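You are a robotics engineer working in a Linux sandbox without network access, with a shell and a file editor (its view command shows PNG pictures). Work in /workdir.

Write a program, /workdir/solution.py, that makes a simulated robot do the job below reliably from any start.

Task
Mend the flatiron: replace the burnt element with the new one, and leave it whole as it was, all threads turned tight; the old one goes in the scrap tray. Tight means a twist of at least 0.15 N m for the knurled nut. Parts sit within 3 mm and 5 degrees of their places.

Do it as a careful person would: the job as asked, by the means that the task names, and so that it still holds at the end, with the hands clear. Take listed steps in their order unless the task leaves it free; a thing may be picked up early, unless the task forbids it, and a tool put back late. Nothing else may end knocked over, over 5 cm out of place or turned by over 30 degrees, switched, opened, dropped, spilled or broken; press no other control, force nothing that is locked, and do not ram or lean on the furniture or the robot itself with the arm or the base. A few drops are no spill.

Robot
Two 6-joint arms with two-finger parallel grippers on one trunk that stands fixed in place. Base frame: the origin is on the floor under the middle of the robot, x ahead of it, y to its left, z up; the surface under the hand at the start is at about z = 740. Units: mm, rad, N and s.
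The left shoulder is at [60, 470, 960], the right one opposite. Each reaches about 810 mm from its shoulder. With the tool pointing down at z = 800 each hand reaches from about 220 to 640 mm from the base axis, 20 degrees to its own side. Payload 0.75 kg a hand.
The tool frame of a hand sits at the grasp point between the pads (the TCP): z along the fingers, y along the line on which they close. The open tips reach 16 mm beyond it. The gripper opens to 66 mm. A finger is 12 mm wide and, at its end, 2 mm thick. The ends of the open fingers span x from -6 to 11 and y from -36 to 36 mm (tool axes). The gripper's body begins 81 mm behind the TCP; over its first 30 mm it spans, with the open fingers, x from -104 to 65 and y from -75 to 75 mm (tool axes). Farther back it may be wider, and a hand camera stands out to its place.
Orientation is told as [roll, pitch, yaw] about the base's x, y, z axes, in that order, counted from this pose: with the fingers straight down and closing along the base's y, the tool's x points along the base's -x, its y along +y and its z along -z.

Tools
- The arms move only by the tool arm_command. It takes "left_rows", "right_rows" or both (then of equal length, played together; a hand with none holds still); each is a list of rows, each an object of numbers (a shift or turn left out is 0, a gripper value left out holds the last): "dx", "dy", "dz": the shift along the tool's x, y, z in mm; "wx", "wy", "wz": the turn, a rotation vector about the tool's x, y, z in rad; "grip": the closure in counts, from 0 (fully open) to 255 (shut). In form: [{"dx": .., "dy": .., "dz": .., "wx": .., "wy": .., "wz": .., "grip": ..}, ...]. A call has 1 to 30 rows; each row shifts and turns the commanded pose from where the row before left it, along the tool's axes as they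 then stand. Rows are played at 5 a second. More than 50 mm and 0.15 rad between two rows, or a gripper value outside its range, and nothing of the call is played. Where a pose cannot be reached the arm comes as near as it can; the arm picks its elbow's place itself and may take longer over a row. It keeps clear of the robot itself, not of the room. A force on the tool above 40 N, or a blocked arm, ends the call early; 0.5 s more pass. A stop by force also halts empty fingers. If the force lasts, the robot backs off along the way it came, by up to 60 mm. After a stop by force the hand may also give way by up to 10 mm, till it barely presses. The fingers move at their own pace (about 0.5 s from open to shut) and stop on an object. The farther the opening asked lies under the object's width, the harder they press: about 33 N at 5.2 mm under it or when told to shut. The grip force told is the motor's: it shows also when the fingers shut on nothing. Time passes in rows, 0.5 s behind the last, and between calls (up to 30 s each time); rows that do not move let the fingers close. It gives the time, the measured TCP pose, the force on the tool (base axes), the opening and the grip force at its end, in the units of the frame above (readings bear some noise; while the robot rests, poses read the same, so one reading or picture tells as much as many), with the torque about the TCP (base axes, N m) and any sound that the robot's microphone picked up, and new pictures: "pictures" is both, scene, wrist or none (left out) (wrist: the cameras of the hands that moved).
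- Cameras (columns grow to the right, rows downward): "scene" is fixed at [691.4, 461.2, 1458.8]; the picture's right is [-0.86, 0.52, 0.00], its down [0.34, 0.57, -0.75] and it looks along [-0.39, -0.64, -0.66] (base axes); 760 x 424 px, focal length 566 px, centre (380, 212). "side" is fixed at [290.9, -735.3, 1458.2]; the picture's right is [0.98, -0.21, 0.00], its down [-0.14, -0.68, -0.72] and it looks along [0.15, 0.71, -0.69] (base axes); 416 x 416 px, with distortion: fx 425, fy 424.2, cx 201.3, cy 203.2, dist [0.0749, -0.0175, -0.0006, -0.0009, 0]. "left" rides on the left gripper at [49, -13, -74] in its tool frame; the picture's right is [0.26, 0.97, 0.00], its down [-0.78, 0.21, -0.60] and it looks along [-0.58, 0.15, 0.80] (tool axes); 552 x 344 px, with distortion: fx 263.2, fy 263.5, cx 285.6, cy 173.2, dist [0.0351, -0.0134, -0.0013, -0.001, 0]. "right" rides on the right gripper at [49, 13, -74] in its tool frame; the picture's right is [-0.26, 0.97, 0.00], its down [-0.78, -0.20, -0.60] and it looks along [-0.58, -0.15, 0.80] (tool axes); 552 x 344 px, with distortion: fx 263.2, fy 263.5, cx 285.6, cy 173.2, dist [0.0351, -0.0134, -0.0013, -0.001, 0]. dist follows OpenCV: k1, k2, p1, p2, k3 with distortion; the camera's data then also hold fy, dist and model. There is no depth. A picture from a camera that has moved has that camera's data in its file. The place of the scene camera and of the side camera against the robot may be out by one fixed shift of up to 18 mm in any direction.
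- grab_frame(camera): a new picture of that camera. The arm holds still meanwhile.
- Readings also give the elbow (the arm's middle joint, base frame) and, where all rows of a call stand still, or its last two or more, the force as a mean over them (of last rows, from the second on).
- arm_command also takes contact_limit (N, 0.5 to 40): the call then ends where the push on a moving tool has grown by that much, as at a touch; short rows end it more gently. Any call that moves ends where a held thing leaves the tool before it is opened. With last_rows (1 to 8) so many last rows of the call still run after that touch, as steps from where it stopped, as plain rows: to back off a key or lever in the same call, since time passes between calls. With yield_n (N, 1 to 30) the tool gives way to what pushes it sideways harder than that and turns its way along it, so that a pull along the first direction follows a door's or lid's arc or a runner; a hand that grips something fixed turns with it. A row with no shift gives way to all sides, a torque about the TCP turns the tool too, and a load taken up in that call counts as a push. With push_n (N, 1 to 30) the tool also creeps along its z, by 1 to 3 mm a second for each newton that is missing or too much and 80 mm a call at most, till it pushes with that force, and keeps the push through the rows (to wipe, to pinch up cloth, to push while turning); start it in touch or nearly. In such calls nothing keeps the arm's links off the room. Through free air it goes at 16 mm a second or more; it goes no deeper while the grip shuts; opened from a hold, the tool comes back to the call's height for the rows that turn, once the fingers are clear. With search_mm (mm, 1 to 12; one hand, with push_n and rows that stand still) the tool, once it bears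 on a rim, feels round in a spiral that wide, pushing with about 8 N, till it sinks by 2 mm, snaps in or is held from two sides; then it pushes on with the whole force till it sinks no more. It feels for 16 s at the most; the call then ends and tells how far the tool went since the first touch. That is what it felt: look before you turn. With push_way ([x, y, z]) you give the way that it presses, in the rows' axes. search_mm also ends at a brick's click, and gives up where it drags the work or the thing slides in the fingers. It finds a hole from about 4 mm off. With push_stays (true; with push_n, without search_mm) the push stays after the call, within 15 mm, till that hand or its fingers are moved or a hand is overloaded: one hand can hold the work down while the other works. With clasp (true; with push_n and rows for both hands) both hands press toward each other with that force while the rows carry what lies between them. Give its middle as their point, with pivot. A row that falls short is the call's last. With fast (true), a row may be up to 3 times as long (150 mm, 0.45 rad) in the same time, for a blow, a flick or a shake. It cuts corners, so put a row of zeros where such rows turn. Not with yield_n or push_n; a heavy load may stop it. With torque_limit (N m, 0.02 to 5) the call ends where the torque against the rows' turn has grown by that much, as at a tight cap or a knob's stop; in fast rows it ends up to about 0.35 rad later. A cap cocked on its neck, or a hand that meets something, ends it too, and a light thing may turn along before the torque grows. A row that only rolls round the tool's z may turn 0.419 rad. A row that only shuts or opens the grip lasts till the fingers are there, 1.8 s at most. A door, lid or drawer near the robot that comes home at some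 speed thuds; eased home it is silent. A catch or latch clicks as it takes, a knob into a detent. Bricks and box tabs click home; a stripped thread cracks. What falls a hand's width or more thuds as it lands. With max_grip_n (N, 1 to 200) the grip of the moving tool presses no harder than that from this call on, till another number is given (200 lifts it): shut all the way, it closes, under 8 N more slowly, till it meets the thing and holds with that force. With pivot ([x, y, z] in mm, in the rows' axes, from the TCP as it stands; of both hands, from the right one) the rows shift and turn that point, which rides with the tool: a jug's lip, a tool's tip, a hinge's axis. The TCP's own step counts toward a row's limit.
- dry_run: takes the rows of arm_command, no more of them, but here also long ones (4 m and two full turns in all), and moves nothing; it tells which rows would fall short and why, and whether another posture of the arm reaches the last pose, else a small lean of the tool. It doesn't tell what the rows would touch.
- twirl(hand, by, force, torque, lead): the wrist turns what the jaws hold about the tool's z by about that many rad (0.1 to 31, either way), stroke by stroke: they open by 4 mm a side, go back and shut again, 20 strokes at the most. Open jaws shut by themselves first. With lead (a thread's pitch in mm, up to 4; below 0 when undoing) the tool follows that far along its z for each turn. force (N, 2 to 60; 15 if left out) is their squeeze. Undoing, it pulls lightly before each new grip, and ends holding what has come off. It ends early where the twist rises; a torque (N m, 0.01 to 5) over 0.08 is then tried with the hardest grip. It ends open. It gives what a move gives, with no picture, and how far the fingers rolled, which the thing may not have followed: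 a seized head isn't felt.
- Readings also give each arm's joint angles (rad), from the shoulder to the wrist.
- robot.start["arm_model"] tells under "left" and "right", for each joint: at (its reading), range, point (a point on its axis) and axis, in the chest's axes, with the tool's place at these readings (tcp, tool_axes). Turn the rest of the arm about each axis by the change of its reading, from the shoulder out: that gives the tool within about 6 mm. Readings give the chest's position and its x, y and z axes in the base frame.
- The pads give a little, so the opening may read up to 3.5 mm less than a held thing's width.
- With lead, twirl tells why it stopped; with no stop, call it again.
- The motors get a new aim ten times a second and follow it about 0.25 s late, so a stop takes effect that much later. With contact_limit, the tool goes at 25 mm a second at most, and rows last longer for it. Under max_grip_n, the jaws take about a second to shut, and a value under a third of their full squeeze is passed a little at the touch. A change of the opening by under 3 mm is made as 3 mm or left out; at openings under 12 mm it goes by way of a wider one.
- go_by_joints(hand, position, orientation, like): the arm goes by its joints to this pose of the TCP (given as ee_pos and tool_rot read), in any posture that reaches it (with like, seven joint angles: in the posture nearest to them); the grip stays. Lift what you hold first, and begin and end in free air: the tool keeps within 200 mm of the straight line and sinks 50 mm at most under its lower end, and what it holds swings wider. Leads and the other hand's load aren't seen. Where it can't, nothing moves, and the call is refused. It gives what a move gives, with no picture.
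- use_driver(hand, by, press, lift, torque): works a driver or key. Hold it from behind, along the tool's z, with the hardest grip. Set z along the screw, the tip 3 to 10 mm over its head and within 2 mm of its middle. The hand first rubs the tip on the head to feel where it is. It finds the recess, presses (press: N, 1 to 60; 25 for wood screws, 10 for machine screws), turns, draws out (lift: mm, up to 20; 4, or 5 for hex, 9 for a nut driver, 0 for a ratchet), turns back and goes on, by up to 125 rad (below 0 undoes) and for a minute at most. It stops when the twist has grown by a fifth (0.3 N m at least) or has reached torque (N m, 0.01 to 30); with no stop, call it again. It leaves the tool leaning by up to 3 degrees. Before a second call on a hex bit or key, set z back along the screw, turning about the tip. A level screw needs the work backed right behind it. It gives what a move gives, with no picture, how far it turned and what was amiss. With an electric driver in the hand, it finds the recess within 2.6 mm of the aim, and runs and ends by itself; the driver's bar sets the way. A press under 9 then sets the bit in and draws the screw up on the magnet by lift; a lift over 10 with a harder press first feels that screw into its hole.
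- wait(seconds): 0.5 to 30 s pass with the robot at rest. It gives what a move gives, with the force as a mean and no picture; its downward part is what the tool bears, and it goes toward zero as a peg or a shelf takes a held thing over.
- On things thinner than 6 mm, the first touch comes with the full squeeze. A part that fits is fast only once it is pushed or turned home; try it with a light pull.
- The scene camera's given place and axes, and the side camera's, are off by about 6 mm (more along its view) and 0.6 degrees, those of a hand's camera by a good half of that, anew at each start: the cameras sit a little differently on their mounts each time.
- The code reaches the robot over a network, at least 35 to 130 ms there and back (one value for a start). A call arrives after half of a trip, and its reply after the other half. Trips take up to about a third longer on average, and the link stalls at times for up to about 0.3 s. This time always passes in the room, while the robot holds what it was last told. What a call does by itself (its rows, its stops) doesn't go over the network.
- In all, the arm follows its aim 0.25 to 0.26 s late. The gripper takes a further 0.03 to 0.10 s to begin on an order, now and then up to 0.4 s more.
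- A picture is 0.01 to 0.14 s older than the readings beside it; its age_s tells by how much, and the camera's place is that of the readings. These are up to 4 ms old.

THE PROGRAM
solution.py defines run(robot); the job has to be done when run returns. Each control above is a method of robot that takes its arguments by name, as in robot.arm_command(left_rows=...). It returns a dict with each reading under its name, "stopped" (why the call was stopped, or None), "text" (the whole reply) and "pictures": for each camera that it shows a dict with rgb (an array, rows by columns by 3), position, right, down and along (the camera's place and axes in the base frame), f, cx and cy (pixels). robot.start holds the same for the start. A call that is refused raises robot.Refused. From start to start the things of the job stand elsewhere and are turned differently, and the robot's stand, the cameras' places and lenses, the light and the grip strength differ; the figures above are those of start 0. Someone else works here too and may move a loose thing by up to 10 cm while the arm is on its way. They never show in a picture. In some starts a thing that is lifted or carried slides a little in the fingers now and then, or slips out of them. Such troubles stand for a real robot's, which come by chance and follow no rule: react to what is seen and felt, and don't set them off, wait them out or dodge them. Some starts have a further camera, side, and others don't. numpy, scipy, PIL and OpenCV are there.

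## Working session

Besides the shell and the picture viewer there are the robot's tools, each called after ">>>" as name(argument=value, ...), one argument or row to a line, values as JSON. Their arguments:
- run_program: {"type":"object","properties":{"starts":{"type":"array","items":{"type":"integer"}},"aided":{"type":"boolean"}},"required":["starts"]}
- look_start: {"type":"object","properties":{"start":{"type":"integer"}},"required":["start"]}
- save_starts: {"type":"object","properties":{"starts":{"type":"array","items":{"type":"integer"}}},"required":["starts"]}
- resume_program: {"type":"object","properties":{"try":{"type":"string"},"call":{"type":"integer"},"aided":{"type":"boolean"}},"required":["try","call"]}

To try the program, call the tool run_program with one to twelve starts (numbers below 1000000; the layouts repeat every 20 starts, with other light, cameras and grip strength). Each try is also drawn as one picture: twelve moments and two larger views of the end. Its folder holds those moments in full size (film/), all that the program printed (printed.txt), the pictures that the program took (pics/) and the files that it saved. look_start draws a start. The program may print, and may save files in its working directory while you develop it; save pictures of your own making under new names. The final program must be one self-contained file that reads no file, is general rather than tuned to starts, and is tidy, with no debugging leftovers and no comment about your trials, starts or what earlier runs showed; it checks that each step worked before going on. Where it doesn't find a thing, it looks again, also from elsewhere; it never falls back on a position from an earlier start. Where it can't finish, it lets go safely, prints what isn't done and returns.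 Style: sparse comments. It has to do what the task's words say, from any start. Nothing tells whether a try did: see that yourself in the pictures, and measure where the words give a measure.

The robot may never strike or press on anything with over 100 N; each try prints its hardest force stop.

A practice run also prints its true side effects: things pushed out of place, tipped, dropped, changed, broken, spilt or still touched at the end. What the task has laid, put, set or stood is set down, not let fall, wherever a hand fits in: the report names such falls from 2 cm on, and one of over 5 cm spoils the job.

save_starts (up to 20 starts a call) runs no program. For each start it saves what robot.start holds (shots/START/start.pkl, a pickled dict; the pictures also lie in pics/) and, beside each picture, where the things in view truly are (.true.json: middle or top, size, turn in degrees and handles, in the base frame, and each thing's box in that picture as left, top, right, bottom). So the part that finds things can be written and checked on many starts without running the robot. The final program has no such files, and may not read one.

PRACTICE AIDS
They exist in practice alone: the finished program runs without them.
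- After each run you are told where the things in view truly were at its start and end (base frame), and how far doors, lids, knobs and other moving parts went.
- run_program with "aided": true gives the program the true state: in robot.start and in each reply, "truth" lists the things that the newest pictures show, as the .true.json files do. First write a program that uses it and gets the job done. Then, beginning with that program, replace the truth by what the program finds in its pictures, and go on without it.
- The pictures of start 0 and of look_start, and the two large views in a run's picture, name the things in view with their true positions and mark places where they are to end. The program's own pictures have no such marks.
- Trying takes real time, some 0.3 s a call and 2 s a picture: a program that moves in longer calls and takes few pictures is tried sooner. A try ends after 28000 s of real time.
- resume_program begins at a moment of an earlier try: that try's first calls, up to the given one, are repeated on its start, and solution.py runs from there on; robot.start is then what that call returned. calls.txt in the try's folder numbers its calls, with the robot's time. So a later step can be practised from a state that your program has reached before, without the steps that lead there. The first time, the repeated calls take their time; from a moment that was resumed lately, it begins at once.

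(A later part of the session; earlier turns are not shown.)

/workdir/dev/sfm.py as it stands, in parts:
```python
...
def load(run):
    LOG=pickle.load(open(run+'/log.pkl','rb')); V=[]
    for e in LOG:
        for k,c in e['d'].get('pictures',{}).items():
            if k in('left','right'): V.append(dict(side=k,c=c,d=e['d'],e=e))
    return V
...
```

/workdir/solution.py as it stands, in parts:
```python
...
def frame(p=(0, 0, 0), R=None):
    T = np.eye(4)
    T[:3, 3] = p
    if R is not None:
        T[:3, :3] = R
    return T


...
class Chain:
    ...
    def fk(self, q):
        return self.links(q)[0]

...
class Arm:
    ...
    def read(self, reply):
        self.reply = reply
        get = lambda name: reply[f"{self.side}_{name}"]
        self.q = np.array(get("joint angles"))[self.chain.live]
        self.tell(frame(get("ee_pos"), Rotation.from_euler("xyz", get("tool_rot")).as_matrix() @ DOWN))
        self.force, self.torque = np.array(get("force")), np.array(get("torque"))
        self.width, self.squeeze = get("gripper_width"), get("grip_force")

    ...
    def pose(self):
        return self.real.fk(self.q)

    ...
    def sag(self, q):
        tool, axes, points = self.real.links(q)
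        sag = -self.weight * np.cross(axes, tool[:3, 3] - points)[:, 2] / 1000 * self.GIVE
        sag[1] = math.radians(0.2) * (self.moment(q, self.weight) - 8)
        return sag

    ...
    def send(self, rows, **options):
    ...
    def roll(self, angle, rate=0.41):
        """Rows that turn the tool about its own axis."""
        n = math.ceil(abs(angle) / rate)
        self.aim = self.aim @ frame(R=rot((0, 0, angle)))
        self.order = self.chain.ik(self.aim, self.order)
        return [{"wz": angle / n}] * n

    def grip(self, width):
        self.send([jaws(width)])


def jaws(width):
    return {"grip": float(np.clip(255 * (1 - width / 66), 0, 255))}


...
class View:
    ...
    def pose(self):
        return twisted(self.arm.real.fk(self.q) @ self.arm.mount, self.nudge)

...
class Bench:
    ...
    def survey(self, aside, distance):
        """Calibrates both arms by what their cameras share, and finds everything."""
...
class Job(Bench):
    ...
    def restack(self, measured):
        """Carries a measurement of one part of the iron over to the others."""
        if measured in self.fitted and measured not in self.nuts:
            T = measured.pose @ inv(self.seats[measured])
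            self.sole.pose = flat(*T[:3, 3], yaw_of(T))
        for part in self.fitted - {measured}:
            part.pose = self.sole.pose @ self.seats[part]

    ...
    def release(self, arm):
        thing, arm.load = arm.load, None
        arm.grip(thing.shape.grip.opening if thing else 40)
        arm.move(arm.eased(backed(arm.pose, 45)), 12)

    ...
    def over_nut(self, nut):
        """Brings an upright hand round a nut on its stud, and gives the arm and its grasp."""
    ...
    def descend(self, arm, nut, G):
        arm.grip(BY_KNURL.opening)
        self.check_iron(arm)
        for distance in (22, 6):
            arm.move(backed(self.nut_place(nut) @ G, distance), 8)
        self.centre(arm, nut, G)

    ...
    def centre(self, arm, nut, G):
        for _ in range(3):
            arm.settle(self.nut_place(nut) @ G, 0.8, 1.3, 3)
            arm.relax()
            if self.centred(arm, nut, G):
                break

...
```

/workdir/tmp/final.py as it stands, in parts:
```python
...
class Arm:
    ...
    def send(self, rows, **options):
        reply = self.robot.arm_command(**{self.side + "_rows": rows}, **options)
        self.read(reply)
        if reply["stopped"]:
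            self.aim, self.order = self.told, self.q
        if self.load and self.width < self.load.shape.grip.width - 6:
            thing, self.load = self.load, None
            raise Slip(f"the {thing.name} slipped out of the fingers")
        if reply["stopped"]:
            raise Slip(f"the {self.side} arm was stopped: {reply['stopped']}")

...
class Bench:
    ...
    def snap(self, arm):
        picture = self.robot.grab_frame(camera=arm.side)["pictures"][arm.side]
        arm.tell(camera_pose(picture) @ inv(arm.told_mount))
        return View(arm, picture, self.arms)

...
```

View /workdir/tmp/end032.png

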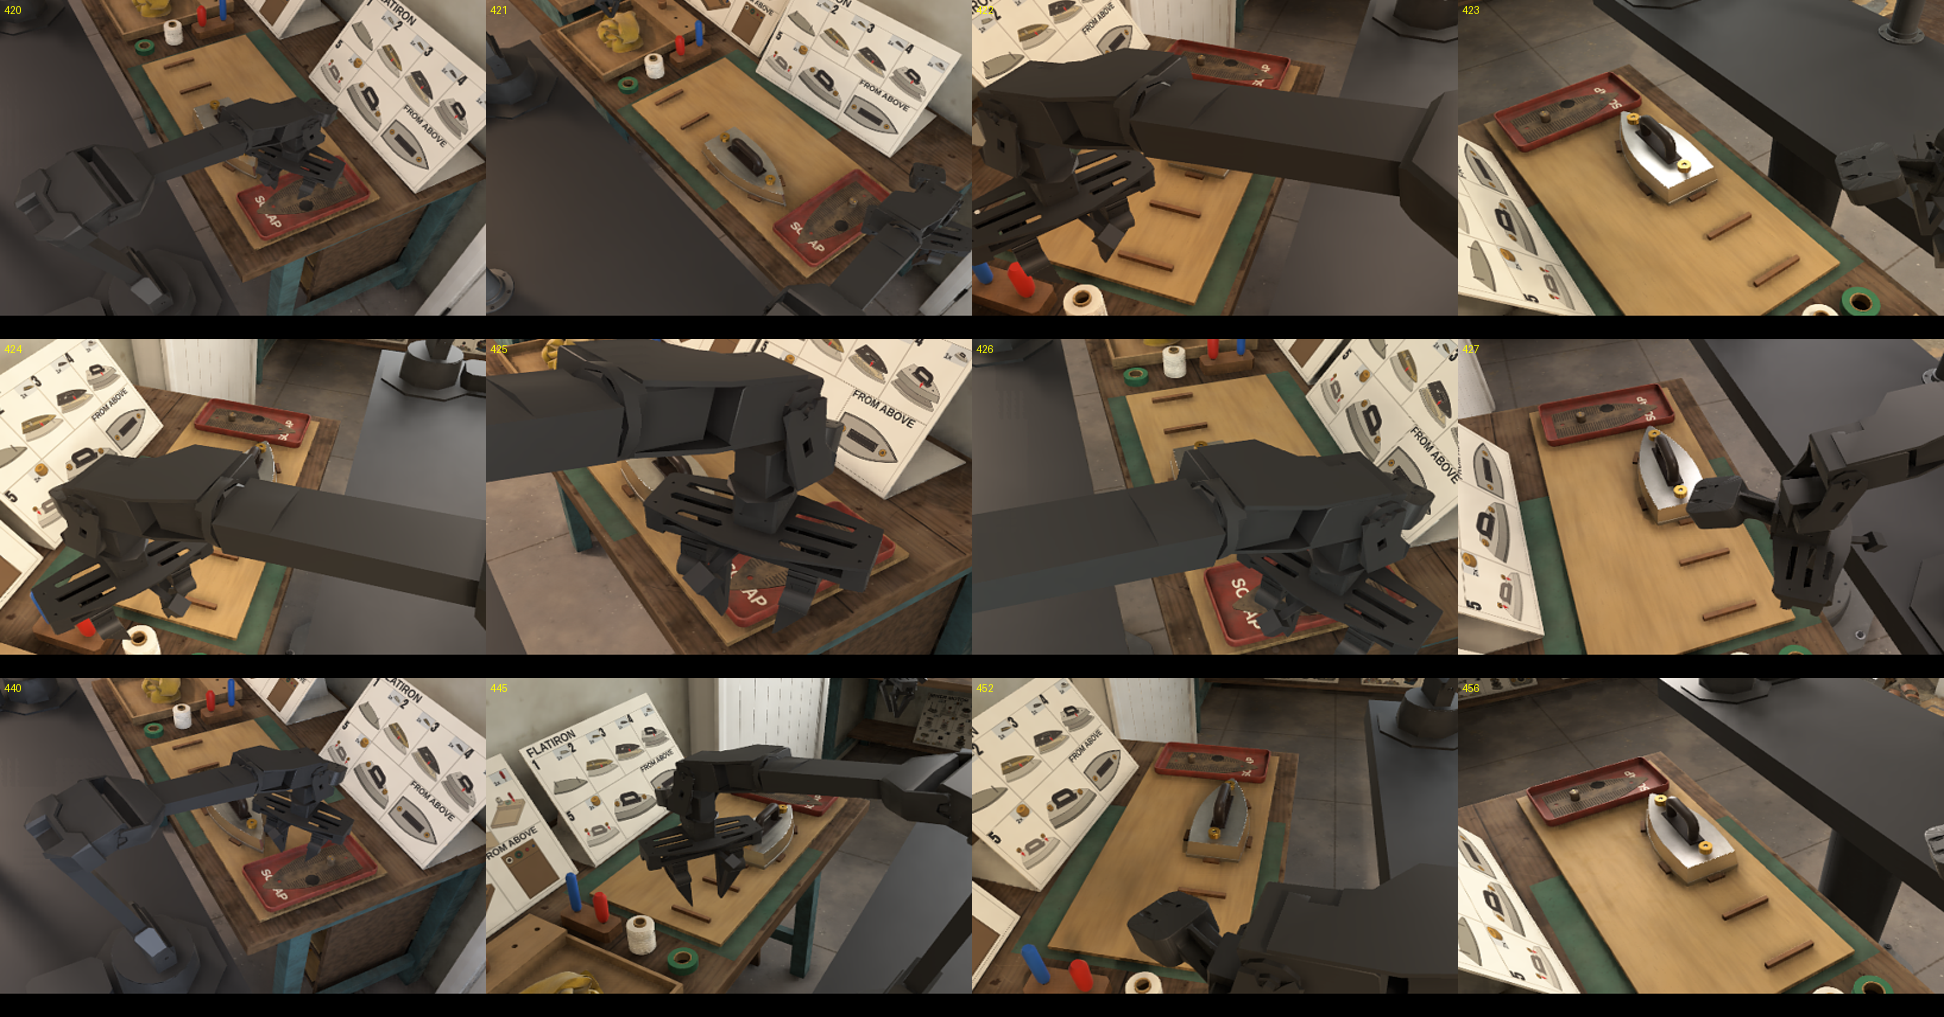

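View /workdir/runs/032_start423/film.png

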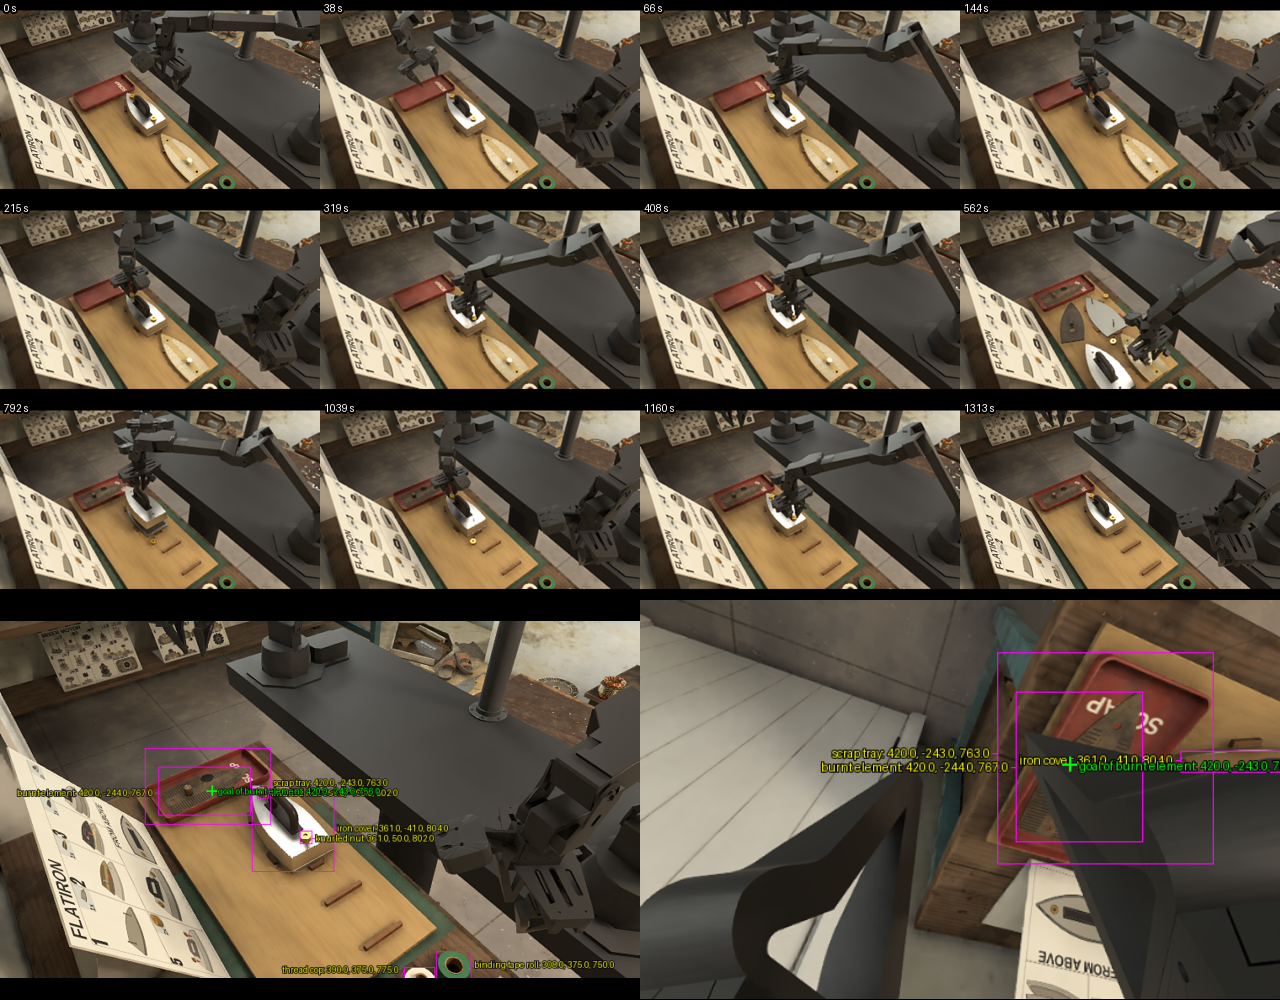

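```bash
cd /workdir && python3 - <<'E'
from PIL import Image, ImageDraw
import json
names='397_left 403_left 414_left 422_left 426_left 432_left 440_left 446_right 451_left 456_left 464_left 471_left'.split()
M=Image.new('RGB',(552*3,344*4))
for k,n in enumerate(names):
    im=Image.open(f'runs/032_start423/pics/{n}.png').convert('RGB')
    j=json.load(open(f'runs/032_start423/pics/{n}.json'))
    ImageDraw.Draw(im).text((4,4),n+' '+str([round(x) for x in j['position']]),fill='yellow')
    M.paste(im,(552*(k%3),344*(k//3)))
M.save('tmp/s423.png')
E
sed -n 368,415p runs/032_start423/calls.txt | tr '\n' ';' | sed 's/arm_command/a/g; s/grab_frame/G/g'; ls shots
```

```text
368 745.7 s a;369 746.6 s a;370 747.8 s a;371 748.8 s a;372 748.8 s G;373 750.1 s a;374 751.1 s a;375 752.0 s a;376 753.6 s a;377 754.5 s a;378 756.1 s a;379 756.2 s G;380 757.3 s a;381 761.5 s a;382 762.4 s a;383 762.5 s G;384 765.9 s a;385 765.9 s G;386 768.9 s a;387 769.9 s a;388 770.8 s a;389 770.9 s G;390 771.9 s a;391 772.9 s a;392 773.8 s a;393 775.2 s a;394 776.1 s a;395 777.8 s a;396 779.4 s a;397 779.4 s G;398 781.1 s a;399 784.5 s a;400 785.5 s a;401 788.5 s a;402 789.4 s a;403 789.5 s G;404 791.7 s a;405 793.7 s a;406 793.8 s G;407 793.8 s G;408 796.5 s a;409 797.5 s a;410 800.9 s a;411 802.2 s a;412 802.3 s G;413 803.6 s a;414 804.5 s a;415 805.5 s a;0
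1
10
11
12
13
14
15
16
17
18
19
2
3
4
5
6
7
8
9
```

View /workdir/tmp/s423.png

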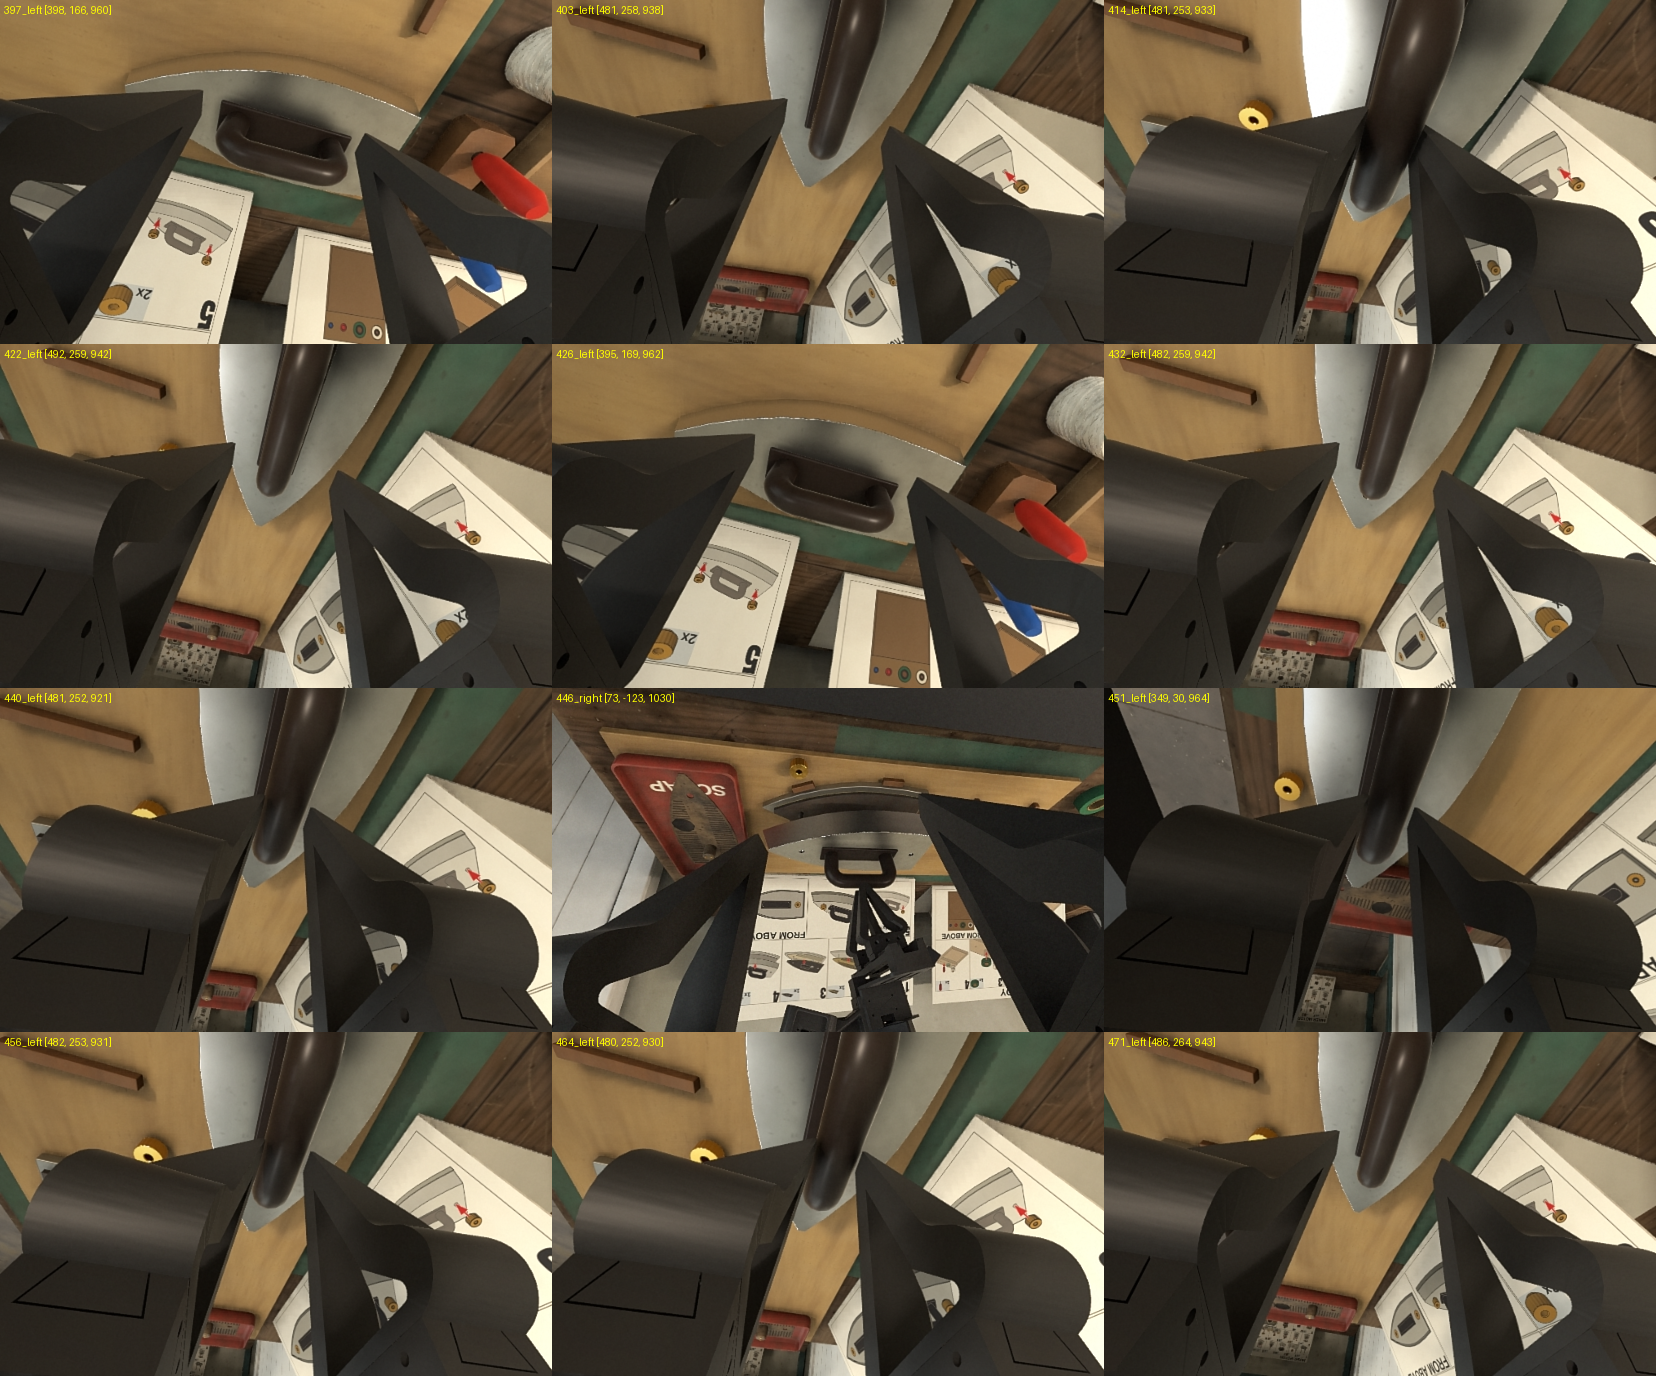

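>>> save_starts(
  starts=[423],
)

```text
shots/423: start.pkl, pics/000_scene.true.json, pics/000_right.true.json, pics/000_left.true.json, pics/000_side.true.json
```

```bash
cd /workdir && cat > dev/measure.py <<'E'


def run(robot):
    import pickle
    now = robot.start
    robot.start = pickle.load(open('/workdir/shots/423/start.pkl', 'rb'))
    job = Job(robot)
    robot.start = now
    for a in job.arms:
        a.read(now)
        a.order = a.q - a.sag(a.q) - a.trail.mean(0)
        a.aim = a.chain.fk(a.order)
    job.survey((0, 0), 320)
    job.new.pose = None
    job.restack(job.cover)
    for nut in job.nuts:
        arm, G = job.over_nut(nut)
        job.release(arm)
        job.descend(arm, nut, G @ frame((-2, 0, 0)))

        def yaw():
            c = [x for x in arm.reply.get('truth', []) if x['name'] == 'knurled nut' and abs(x['centre'][1] - nut.pose[1, 3]) < 40]
            return c[0].get('yaw') if c else None

        def sweep(tag, step, n, stop=9):
            out = []
            for _ in range(n):
                try:
                    arm.send(arm.roll(step) + [{}, {}])
                except Slip as s:
                    out.append(str(s)[:60]); break
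                out.append(f'{arm.torque[2]:.2f}/{yaw()}')
                if arm.torque[2] > stop:
                    break
            print(nut.name, tag, ' '.join(out))
        arm.send(arm.roll(-0.2))
        sweep('open+', 0.04, 6)
        arm.send([{}, jaws(0), {}])
        sweep('held+', 0.015, 14, 0.24)
        arm.grip(30)
        job.centre(arm, nut, G @ frame((-2, 0, 0)))
        arm.send(arm.roll(0.45) + [{}, jaws(0), {}])
        sweep('held-', -0.03, 30)
        job.release(arm)
E
cat solution_031.py dev/measure.py > solution.py && python3 -m py_compile solution.py && echo ok
```

```text
ok
```

>>> resume_program(
  try="032_start423",
  call=677,
  aided=true,
)

```text
start 423: the program ran to its end; ended at 1572 s after 193 calls; force stops 1, the hardest at 40 N; side effects: none; picture: runs/034_start423/film.png
truly, at the start (base frame, mm): new element middle [360.0, 206.0, 773.0], turned -90.0 degrees; iron cover middle [360.0, -38.0, 804.0], turned -90.0 degrees; knurled nut middle [360.0, -102.0, 802.0], turned -90.0 degrees; knurled nut middle [360.0, 53.0, 802.0], turned -90.0 degrees; scrap top [420.0, -243.0, 756.0], turned -90.0 degrees; sole plate middle [360.0, -39.0, 779.0], turned -90.0 degrees; iron repair board middle [420.0, 0.0, 751.0], turned -90.0 degrees; scrap tray middle [420.0, -243.0, 763.0], turned -90.0 degrees; thread cop middle [390.0, 375.0, 775.0], turned -90.0 degrees; wedge pusher middle [472.0, 375.0, 791.0], turned -90.0 degrees; binding tape roll middle [308.0, 375.0, 750.0], turned -90.0 degrees; coil drift middle [532.0, 375.0, 803.0], turned -90.0 degrees; tool stand middle [502.0, 375.0, 754.0], turned -90.0 degrees; flatiron leaflet middle [685.0, -21.0, 873.0], turned -92.0 degrees
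truly, at the end (base frame, mm): new element middle [360.0, -38.0, 773.0], turned -90.0 degrees; iron cover middle [360.0, -40.0, 804.0], turned -90.0 degrees; knurled nut middle [361.0, -105.0, 802.0], turned -43.0 degrees; knurled nut middle [360.0, 50.0, 802.0], turned 0.0 degrees; burnt element middle [420.0, -244.0, 767.0], turned -180.0 degrees; scrap top [420.0, -243.0, 756.0], turned -90.0 degrees; sole plate middle [360.0, -42.0, 779.0], turned -90.0 degrees; iron repair board middle [421.0, 0.0, 751.0], turned -90.0 degrees; scrap tray middle [420.0, -243.0, 763.0], turned -90.0 degrees; flatiron leaflet middle [685.0, -21.0, 873.0], turned -92.0 degrees; thread cop middle [390.0, 375.0, 775.0], turned -90.0 degrees; binding tape roll middle [308.0, 375.0, 750.0], turned -90.0 degrees; wedge pusher middle [472.0, 375.0, 791.0], turned -90.0 degrees; tool stand middle [502.0, 375.0, 754.0], turned -90.0 degrees; coil drift middle [532.0, 375.0, 803.0], turned -90.0 degrees
front nut open+ 0.04/-93.0 -0.03/-93.0 0.00/-93.0 -0.01/-93.0 0.02/-93.0 0.02/-93.0
front nut held+ 0.15/-93.0 0.21/-93.0 0.24/-93.0 0.14/-93.0 0.21/-94.0 0.21/-94.0 0.16/-94.0 0.16/-94.0 0.17/-94.0 0.19/-94.0 0.19/-94.0 0.11/-94.0 0.17/-95.0 0.13/-95.0
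front nut held- -0.13/-95.0 -0.24/-94.0 -0.28/-92.0 -0.25/-91.0 -0.26/-89.0 -0.24/-87.0 -0.26/-85.0 -0.20/-84.0 -0.22/-82.0 -0.22/-80.0 -0.12/-77.0 -0.20/-76.0 -0.15/-75.0 -0.19/-73.0 -0.13/-71.0 -0.11/-69.0 -0.11/-67.0 -0.07/-65.0 -0.09/-63.0 -0.05/-61.0 -0.11/-60.0 -0.02/-58.0 -0.07/-56.0 -0.04/-54.0 -0.09/-53.0 -0.03/-51.0 -0.05/-49.0 -0.02/-47.0 -0.03/-45.0 -0.05/-44.0
rear nut open+ 0.02/-52.0 0.05/-52.0 0.03/-52.0 0.04/-52.0 0.03/-52.0 0.08/-52.0
rear nut held+ 0.12/-52.0 0.25/-52.0
rear nut held- -0.17/-52.0 -0.25/-51.0 -0.32/-50.0 -0.29/-47.0 -0.26/-46.0 -0.20/-44.0 -0.20/-42.0 -0.20/-40.0 -0.18/-38.0 -0.20/-37.0 -0.14/-34.0 -0.16/-33.0 -0.14/-31.0 -0.13/-30.0 -0.06/-27.0 -0.10/-25.0 -0.10/-24.0 -0.07/-21.0 -0.03/-20.0 -0.12/-19.0 -0.05/-16.0 -0.06/-14.0 -0.06/-13.0 -0.05/-11.0 -0.09/-10.0 0.00/-7.0 -0.07/-6.0 0.01/-4.0 -0.01/-2.0 0.01/0.0
```

```bash
cd /workdir && cp solution_031.py solution.py && cmp solution.py runs/031_start408/solution.py && cmp solution.py runs/032_start456/solution.py && echo identical && python3 tmp/lint.py solution.py && grep -nE "open\(|pickle|truth|/workdir" solution.py; tail -12 solution.py
```

```text
identical
undefined set()
attrs set()
once ['run']
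long []

def run(robot):
    job = Job(robot)
    steps = job.steps()
    for k, (_, step) in enumerate(steps):
        try:
            job.persist(step)
        except Exception as trouble:
            job.give_up()
            print(f"Gave up: {trouble}. Not done: {'; '.join(text for text, _ in steps[k:])}.")
            return
    print("The flatiron is mended.")
```

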